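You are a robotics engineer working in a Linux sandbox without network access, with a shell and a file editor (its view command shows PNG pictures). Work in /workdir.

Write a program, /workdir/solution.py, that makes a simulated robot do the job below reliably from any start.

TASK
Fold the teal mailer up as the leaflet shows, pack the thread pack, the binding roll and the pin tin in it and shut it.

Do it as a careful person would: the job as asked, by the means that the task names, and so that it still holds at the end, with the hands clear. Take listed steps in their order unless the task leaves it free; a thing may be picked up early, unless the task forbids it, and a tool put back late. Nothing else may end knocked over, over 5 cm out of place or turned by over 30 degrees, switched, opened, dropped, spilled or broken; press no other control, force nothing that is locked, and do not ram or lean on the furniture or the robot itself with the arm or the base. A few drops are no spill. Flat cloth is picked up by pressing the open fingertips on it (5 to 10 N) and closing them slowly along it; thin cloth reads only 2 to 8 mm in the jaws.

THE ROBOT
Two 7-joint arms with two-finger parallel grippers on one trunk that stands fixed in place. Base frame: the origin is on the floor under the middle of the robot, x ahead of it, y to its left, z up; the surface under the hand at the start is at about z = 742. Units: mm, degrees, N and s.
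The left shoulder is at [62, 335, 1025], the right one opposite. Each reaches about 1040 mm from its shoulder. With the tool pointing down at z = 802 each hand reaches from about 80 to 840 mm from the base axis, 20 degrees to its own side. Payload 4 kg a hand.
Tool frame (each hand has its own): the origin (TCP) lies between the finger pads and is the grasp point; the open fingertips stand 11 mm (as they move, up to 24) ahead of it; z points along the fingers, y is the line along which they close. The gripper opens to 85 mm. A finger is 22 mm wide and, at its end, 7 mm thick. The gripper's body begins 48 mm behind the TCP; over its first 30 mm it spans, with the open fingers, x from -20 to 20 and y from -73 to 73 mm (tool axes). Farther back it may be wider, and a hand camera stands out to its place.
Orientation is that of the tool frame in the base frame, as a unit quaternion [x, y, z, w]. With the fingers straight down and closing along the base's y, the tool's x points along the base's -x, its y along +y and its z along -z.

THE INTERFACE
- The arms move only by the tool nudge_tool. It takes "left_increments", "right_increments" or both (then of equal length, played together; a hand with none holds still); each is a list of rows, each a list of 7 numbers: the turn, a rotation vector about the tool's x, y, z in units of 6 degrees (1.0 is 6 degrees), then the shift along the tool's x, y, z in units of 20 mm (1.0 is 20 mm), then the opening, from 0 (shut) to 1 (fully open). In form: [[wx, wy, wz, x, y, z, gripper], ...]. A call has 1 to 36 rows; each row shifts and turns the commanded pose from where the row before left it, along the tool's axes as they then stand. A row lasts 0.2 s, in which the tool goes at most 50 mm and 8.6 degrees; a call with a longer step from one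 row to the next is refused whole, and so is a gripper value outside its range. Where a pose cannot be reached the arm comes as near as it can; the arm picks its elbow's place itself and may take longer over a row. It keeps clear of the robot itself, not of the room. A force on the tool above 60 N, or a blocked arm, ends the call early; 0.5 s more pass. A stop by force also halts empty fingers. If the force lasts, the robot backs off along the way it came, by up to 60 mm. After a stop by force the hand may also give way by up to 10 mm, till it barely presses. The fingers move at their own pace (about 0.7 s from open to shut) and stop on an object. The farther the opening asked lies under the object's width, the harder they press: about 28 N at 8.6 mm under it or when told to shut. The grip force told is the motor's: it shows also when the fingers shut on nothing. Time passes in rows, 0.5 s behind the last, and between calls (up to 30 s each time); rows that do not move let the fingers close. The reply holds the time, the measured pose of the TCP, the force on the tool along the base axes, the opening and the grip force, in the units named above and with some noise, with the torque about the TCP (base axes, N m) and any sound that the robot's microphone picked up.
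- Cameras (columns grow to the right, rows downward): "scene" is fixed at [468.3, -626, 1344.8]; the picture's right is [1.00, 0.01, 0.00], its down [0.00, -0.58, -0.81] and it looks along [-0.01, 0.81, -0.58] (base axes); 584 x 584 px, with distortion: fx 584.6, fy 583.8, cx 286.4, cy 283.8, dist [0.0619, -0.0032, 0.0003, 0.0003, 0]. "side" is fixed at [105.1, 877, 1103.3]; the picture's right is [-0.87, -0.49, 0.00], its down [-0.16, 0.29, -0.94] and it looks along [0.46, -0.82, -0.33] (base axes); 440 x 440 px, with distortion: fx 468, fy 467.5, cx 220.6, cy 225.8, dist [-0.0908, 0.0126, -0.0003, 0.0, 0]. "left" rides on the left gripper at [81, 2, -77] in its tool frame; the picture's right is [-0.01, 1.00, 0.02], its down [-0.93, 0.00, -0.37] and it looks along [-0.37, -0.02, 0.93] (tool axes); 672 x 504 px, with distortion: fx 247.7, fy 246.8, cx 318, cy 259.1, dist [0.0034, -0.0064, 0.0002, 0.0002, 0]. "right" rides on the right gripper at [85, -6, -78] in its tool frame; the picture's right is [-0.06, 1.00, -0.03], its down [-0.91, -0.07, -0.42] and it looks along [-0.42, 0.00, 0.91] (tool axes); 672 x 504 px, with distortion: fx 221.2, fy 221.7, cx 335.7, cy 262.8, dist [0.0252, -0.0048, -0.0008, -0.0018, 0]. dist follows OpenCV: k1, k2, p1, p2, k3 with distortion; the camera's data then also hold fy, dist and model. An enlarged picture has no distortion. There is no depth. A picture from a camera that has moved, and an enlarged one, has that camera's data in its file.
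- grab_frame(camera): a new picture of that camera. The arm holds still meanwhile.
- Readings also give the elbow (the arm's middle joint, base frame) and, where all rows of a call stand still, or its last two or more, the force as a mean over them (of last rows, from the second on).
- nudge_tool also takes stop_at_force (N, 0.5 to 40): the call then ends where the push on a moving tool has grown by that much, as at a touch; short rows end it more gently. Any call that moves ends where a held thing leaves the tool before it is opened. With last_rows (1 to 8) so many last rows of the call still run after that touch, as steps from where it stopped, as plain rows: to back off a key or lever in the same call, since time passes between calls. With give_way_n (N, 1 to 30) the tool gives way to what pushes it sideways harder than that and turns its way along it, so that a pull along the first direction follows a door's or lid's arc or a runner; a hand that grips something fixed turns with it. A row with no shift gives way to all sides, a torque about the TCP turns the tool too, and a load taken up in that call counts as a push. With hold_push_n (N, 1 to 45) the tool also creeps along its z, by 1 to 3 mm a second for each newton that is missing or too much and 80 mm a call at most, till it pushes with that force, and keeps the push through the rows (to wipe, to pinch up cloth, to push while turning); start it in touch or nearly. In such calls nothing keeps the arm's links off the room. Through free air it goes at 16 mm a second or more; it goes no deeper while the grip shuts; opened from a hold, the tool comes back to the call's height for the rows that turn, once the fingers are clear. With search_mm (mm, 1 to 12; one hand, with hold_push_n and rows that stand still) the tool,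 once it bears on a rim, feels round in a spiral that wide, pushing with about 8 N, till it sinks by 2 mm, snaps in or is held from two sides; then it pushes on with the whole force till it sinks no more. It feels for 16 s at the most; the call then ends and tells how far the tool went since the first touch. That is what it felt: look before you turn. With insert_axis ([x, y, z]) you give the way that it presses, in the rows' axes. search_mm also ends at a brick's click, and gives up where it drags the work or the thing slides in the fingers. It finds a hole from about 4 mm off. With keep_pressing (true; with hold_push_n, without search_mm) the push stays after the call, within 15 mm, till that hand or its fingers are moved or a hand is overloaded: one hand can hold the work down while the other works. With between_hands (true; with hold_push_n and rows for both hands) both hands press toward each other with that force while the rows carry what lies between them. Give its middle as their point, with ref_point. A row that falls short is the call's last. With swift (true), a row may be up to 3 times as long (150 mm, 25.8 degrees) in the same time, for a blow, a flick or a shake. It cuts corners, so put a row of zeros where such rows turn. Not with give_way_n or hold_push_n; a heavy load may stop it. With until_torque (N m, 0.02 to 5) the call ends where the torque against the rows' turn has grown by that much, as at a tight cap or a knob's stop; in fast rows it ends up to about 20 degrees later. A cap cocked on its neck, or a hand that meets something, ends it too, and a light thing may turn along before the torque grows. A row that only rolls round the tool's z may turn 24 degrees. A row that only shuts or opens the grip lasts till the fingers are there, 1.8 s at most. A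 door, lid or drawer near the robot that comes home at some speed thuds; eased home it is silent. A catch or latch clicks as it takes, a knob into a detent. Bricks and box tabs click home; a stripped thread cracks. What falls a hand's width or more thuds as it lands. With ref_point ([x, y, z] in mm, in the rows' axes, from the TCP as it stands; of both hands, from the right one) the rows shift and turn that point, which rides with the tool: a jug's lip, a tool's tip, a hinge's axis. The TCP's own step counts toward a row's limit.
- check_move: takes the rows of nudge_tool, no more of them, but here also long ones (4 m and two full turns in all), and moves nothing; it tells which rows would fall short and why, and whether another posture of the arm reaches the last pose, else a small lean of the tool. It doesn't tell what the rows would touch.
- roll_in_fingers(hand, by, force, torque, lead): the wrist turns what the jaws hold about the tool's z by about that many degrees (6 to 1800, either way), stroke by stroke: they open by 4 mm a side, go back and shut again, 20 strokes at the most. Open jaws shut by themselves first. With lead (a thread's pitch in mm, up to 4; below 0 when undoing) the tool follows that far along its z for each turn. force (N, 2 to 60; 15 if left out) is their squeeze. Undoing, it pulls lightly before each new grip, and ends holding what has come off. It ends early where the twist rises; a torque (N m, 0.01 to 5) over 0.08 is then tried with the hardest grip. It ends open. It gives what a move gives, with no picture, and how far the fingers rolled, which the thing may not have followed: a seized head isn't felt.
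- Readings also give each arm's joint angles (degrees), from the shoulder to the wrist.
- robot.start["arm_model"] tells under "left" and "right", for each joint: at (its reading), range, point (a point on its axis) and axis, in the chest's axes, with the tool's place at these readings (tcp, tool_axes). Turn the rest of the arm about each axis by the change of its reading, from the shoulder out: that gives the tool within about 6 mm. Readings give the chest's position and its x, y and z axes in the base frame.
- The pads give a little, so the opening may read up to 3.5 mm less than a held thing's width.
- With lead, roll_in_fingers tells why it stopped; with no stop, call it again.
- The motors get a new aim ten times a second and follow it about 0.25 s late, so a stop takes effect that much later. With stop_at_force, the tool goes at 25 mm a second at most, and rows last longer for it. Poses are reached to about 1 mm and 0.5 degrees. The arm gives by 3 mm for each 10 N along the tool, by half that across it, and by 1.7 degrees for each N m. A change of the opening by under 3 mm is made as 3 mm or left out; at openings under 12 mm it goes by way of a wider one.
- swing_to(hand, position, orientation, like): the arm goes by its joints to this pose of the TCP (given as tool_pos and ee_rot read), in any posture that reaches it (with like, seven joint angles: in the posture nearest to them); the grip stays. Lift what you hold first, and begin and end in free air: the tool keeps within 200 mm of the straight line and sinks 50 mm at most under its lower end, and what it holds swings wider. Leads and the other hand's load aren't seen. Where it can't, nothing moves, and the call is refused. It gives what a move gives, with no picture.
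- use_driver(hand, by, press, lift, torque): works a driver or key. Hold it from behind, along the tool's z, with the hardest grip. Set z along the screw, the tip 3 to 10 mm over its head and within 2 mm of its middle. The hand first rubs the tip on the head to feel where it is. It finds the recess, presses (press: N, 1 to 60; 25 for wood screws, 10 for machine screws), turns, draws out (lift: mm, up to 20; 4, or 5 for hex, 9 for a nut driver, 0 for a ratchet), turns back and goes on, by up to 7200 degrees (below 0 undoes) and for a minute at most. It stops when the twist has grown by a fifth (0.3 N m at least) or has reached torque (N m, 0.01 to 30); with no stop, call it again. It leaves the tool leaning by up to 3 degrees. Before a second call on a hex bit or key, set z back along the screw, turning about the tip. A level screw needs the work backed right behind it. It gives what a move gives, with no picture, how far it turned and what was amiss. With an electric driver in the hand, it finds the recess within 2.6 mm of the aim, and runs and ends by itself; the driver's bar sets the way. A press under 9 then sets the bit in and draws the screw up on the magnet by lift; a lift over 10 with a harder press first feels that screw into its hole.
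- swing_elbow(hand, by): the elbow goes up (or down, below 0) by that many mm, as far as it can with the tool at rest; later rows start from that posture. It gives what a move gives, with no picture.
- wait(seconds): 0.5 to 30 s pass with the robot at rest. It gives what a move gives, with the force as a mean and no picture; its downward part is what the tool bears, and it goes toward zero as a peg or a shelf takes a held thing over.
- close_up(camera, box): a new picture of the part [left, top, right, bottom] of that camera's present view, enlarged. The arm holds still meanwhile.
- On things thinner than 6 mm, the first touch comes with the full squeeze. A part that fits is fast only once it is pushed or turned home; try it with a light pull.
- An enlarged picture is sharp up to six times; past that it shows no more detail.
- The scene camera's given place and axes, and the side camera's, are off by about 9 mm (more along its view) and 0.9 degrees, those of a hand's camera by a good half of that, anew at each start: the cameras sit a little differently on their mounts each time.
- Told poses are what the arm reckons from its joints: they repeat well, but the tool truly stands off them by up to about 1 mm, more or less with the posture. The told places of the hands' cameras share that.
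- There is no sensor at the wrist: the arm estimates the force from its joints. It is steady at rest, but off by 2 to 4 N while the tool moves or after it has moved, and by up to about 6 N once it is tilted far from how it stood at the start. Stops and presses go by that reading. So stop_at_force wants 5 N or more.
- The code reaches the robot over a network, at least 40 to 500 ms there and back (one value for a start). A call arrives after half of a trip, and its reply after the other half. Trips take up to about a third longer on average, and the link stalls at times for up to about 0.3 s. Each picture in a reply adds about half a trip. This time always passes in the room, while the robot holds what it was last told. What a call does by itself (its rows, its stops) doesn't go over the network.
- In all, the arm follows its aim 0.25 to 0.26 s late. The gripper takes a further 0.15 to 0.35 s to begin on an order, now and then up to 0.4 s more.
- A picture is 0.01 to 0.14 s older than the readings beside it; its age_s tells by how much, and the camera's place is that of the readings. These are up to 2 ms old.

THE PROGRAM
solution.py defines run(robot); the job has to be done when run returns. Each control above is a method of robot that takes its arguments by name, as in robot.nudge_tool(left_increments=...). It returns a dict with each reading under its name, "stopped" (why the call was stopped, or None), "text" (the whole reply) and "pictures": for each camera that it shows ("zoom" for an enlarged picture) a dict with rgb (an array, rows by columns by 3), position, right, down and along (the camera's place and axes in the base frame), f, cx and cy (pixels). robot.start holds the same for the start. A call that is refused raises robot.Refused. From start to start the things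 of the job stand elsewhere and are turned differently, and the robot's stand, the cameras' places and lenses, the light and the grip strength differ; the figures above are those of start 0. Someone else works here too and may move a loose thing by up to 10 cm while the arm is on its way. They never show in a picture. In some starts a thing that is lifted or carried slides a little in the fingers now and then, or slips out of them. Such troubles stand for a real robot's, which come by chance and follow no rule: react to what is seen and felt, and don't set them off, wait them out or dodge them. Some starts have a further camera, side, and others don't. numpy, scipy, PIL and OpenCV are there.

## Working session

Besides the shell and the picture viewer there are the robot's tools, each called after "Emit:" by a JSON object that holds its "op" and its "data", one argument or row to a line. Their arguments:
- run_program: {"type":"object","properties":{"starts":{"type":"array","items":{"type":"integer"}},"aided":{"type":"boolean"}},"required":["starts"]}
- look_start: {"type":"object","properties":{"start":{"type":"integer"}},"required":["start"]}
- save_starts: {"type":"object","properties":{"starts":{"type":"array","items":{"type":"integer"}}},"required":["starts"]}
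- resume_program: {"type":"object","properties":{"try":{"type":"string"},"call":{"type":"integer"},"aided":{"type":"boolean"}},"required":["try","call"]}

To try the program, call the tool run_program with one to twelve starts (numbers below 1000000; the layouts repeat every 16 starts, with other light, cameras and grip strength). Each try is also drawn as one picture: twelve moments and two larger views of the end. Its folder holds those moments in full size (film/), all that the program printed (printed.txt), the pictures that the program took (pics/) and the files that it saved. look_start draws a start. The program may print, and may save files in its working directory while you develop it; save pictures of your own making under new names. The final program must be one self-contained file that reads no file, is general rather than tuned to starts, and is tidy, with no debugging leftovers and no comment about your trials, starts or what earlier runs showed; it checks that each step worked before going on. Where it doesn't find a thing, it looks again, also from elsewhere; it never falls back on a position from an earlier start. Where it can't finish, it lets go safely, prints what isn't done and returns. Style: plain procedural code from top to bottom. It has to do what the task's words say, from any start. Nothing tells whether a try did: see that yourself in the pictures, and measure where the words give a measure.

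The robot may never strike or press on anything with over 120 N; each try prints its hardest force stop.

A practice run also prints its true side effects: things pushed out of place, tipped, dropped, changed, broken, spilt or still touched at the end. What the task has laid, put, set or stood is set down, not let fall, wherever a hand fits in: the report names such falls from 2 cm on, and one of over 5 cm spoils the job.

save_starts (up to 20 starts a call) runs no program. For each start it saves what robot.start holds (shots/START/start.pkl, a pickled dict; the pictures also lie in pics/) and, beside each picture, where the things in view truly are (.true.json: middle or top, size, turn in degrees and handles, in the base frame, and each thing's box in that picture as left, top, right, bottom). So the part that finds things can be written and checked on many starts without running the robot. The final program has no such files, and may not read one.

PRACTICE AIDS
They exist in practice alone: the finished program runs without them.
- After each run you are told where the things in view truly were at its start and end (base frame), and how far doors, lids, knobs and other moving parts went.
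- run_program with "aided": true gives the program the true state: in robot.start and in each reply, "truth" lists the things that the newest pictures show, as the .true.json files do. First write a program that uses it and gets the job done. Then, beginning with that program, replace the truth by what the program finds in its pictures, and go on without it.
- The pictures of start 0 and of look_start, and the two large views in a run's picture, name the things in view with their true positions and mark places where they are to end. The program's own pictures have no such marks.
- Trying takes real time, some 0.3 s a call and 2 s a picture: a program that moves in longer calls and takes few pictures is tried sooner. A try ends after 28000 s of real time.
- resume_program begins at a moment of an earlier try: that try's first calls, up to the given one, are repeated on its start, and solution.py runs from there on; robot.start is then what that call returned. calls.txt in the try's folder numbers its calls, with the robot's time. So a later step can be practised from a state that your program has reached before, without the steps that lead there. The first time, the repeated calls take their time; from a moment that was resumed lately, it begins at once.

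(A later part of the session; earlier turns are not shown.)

View /workdir/ends_final16.png

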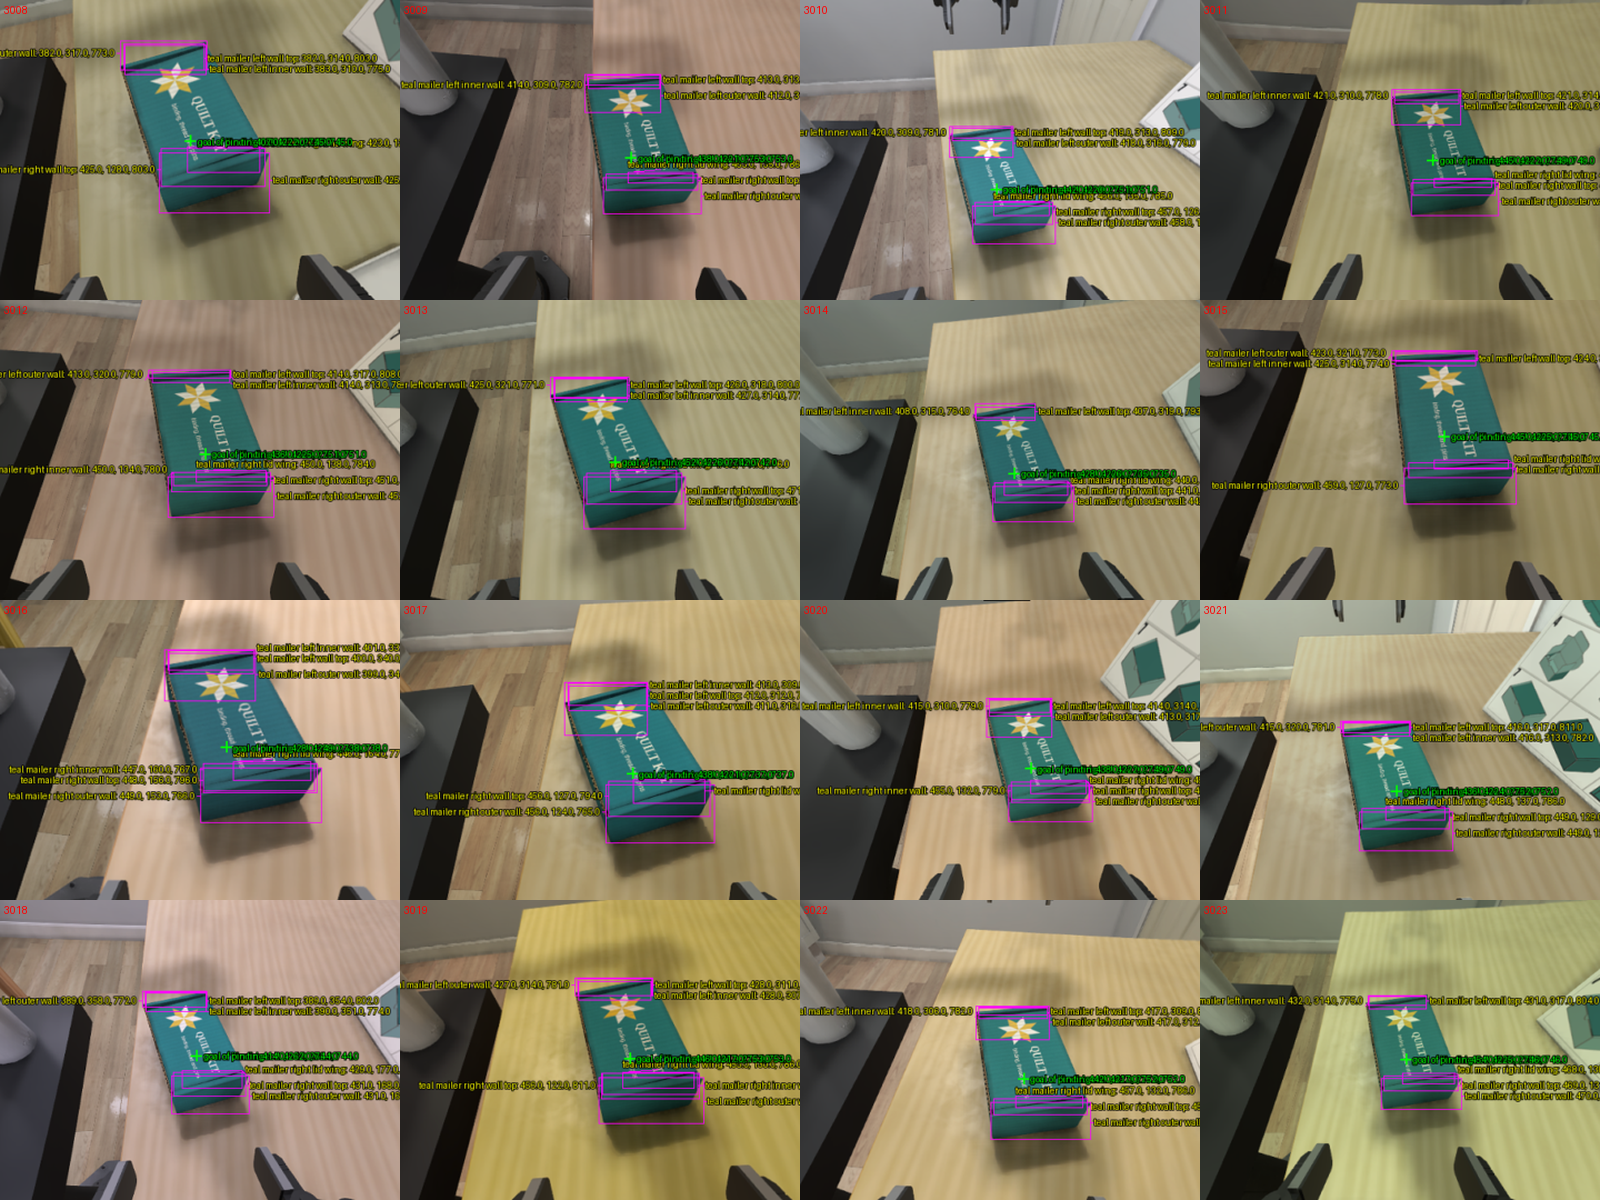

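```bash
cd /workdir && sed -n 1147,1286p solution.py; wc -l runs/076_start3020/calls.txt; sed -n 1,3p runs/076_start3020/calls.txt | cut -c1-300; grep -n -i "thud\|left the\|leaves\|slip\|stopped" runs/076_start3020/calls.txt | cut -c1-260 | head -20
```

```text
# ---------------------------------------------------------------- packing

def beside_box(spin, width, height=95):
    """The waypoint by which the right hand passes the open lid."""
    return tips_at((-15, -245, height), attitude('right', 0, 0, spin), width)


def can_reach_inside():
    return np.linalg.norm(to_base((110 + WRIST) * Z) - SHOULDER['right']) < REACH


def views_from(waypoints):
    views = []
    for waypoint in waypoints:
        travel(right=[waypoint])
        views.append(take_view('right'))
    return views


def search_table(names):
    """Look over the table, from one place after another, till all these things are seen."""
    missing = set(names)
    for x, y in ((470, -170), (400, -300), (580, -150), (400, -40)):
        views = views_from([(vec(x, y, box.origin[2] + 250), attitude('right', 0, 0, 160), 85)])
        missing -= {name for name in missing if find_thing(name, views, near=vec(520, -100), radius=330)}
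        if not missing:
            return
    raise Trouble('not to be seen: ' + ', '.join(sorted(missing)))


def look_into_box(attempt):
    """Note which things lie in the box, and where. Each attempt looks from other places."""
    views = views_from([tips_at((0, v - 7 * attempt, 115), attitude('right', -6, 0, 180), 85) for v in (30, -30)])
    travel(right=[beside_box(180, 85, 130)])
    job.packed = {name for name in THINGS
                  if any(find_thing(name, some, near=box.origin, radius=150) for some in (views, views[:1], views[1:]))
                  and (np.abs(to_box(job.things[name].middle)[:2]) < (65, 105)).all()}


def grasp(name, width, above=0):
    """The waypoint with a thing between the pads across its width, and the hand's spin there."""
    thing = job.things[name]
    away = bearing(thing.middle - SHOULDER['right'])
    facing = away + (100 if thing.radius > thing.size[1] else 15 + (thing.yaw - away - 15) % 180)
    point = to_box(thing.middle) + thing.size[2] / 2 * Z
    point[2] -= np.clip(point[2] - 14, 9, 14)
    upright = about(Z, facing - box.yaw) * attitude('right', THINGS[name].lean, 0, 0)
    if name in job.packed:  # the hand has to clear the lid and the nearer side wall
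        upright = about(V, -np.clip(point[0] / 2, 0, 20)) * about(U, np.clip(point[1] / 5, -10, 10)) * upright
    turns = [about(about(Z, away - box.yaw).apply(V), -lean) * upright for lean in range(0, 25, 3)]
    turn = easiest('right', turns, lambda t: [tips_at(point + 60 * Z, t)])
    return tips_at(point + above * Z, turn, width), facing - box.yaw, point[2]


def holds_thing():
    return job.readings['right_finger_force'] > 5 and job.readings['right_width'] > 12


def measure_closely(name):
    hover = grasp(name, 85, 75)[0]
    aside = hover[0] + hover[1].apply((-35, 0, -25)), hover[1], 85
    if not find_thing(name, views_from([aside, hover]), near=job.things[name].middle, radius=160):
        raise Trouble(f'the {name} is no longer where it was')


def pick_up(name, attempt):
    """Measure a thing from close by, look once more that it is still there, and take it."""
    for _ in range(TRIES):
        if name not in job.packed:
            measure_closely(name)
        width = job.things[name].size[1]
        opening = min(85, width + (9, 13, 6, 20, 28)[attempt] + 4 * max(0, job.things[name].misfit - 1))
        travel(right=[grasp(name, opening, above)[0] for above in (75, 35)])
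        if name in job.packed or still_there(name, take_view('right')):
            break
    if feel_toward('right', grasp(name, opening)[0], 9) > 5:
        raise Trouble(f'a finger met something beside the {name}')
    for squeeze in (5, 8.5, 12):
        move(right=[grasp(name, width - squeeze)[0]] * 3)
        if job.readings['right_finger_force'] > 12:
            job.carrying = True
            return
    raise Trouble(f'the {name} is not in the jaws')


def berth(name):
    """Where a thing goes: the pack along the left wall, the tin along the right wall, the roll between them."""
    side = THINGS[name].side
    if side:
        return vec(4, side * (74 - job.things[name].size[1] / 2))
    edges = [to_box(job.things[other].middle)[1] - THINGS[other].side * job.things[other].size[1] / 2
             for other in THINGS if other != name]
    return vec(-8, np.mean(edges))


def is_packed(name):
    if name not in job.packed:
        return False
    thing = job.things[name]
    corners = to_box(thing_corners(thing))
    return (abs(to_box(thing.middle)[1] - berth(name)[1]) < job.leeway and corners[:, 2].max() < 56
            and corners[:, 0].min() > -45 - job.leeway)


def pack(name, attempt):
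    """Carry a thing from where it lies to its place in the box and set it down."""
    job.leeway = 6 + 8 * attempt
    if not can_reach_inside():
        slide_mailer(attempt)
        find_mailer([])
    if attempt:
        travel(right=[beside_box(180, 85, 130)])
        look_into_box(attempt)
        if is_packed(name):
            return
    if name not in job.packed:
        search_table([name])
    pick_up(name, attempt)
    side, width = THINGS[name].side, job.told['right'][2]
    _, first_spin, height = grasp(name, width)
    spin = 180 if side else 90
    turn = attitude('right', -THINGS[name].lean, 10 * side, spin)  # tilted so that the knuckles clear the wall
    height += abs(side) * job.things[name].size[1] / 2 * sin(10) - 1.5
    way = [shifted(job.told['right'], 20 * Z), grasp(name, width, 70)[0]]
    if name not in job.packed:
        way += [beside_box((first_spin + spin) / 2, width), beside_box(spin, width)]
    way += [tips_at((*berth(name), height + 75), turn, width)]
    travel(right=way)
    job.carrying = holds_thing()
    if job.carrying:
        if feel_toward('right', tips_at((*berth(name), height), turn, width), 8) > 10 + job.leeway and holds_thing():
            travel(right=way[::-1])
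            raise Trouble(f'the {name} does not go down into the box')
        set_jaws('right', job.readings['right_width'] + 7)
        job.carrying = False
        tcp, turn, width = job.told['right']
        move(right=[(tcp - turn.apply(up * Z), turn, width) for up in (15, 80)])
    look_into_box(attempt)


471 runs/076_start3020/calls.txt
1 3.1 s swing_to
2 7.6 s swing_to
3 9.5 s nudge_tool
```

View /workdir/runs/076_start3020/film.png

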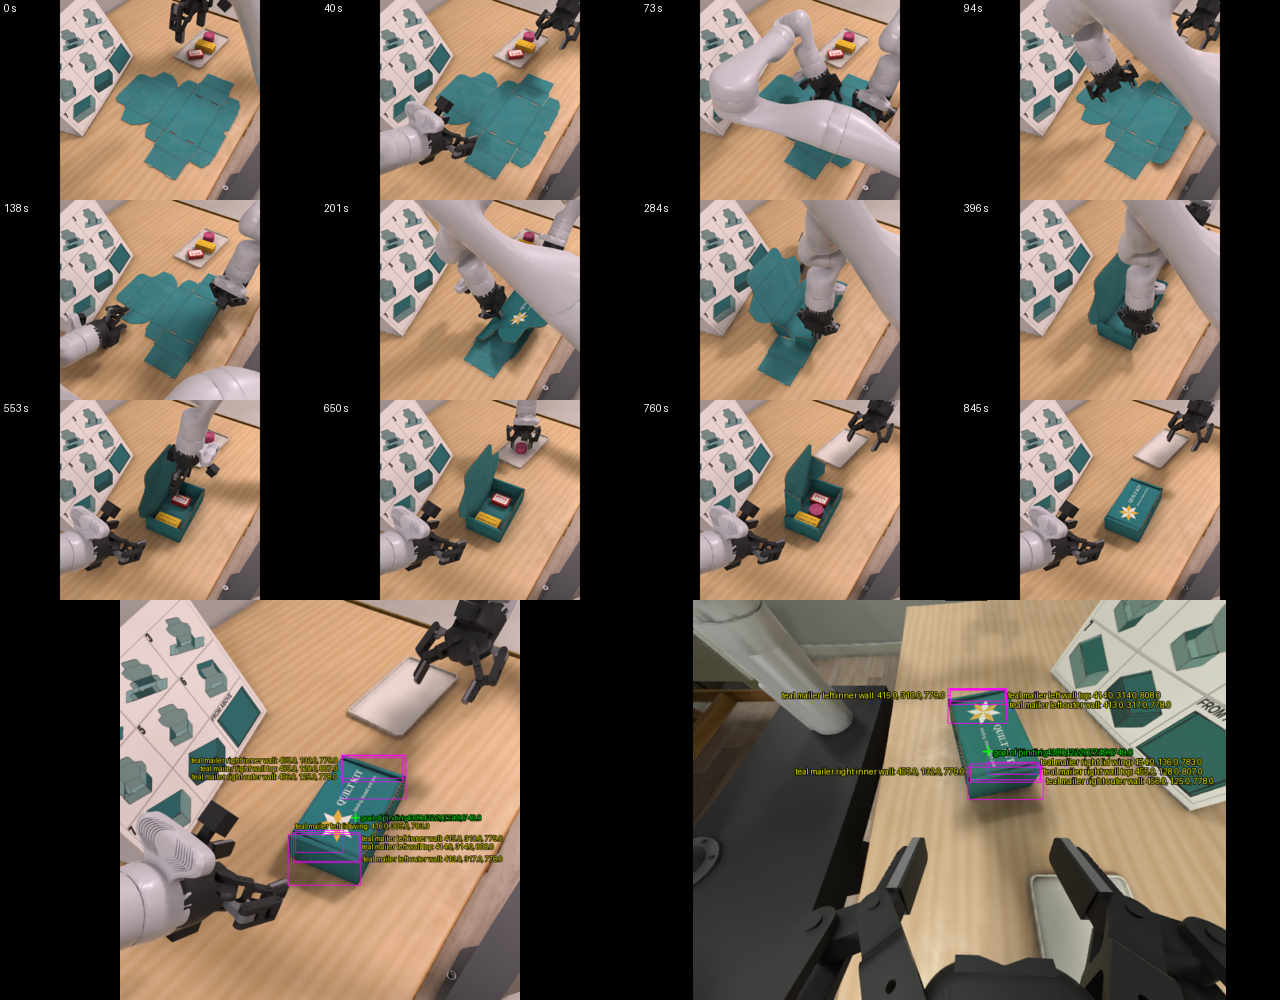

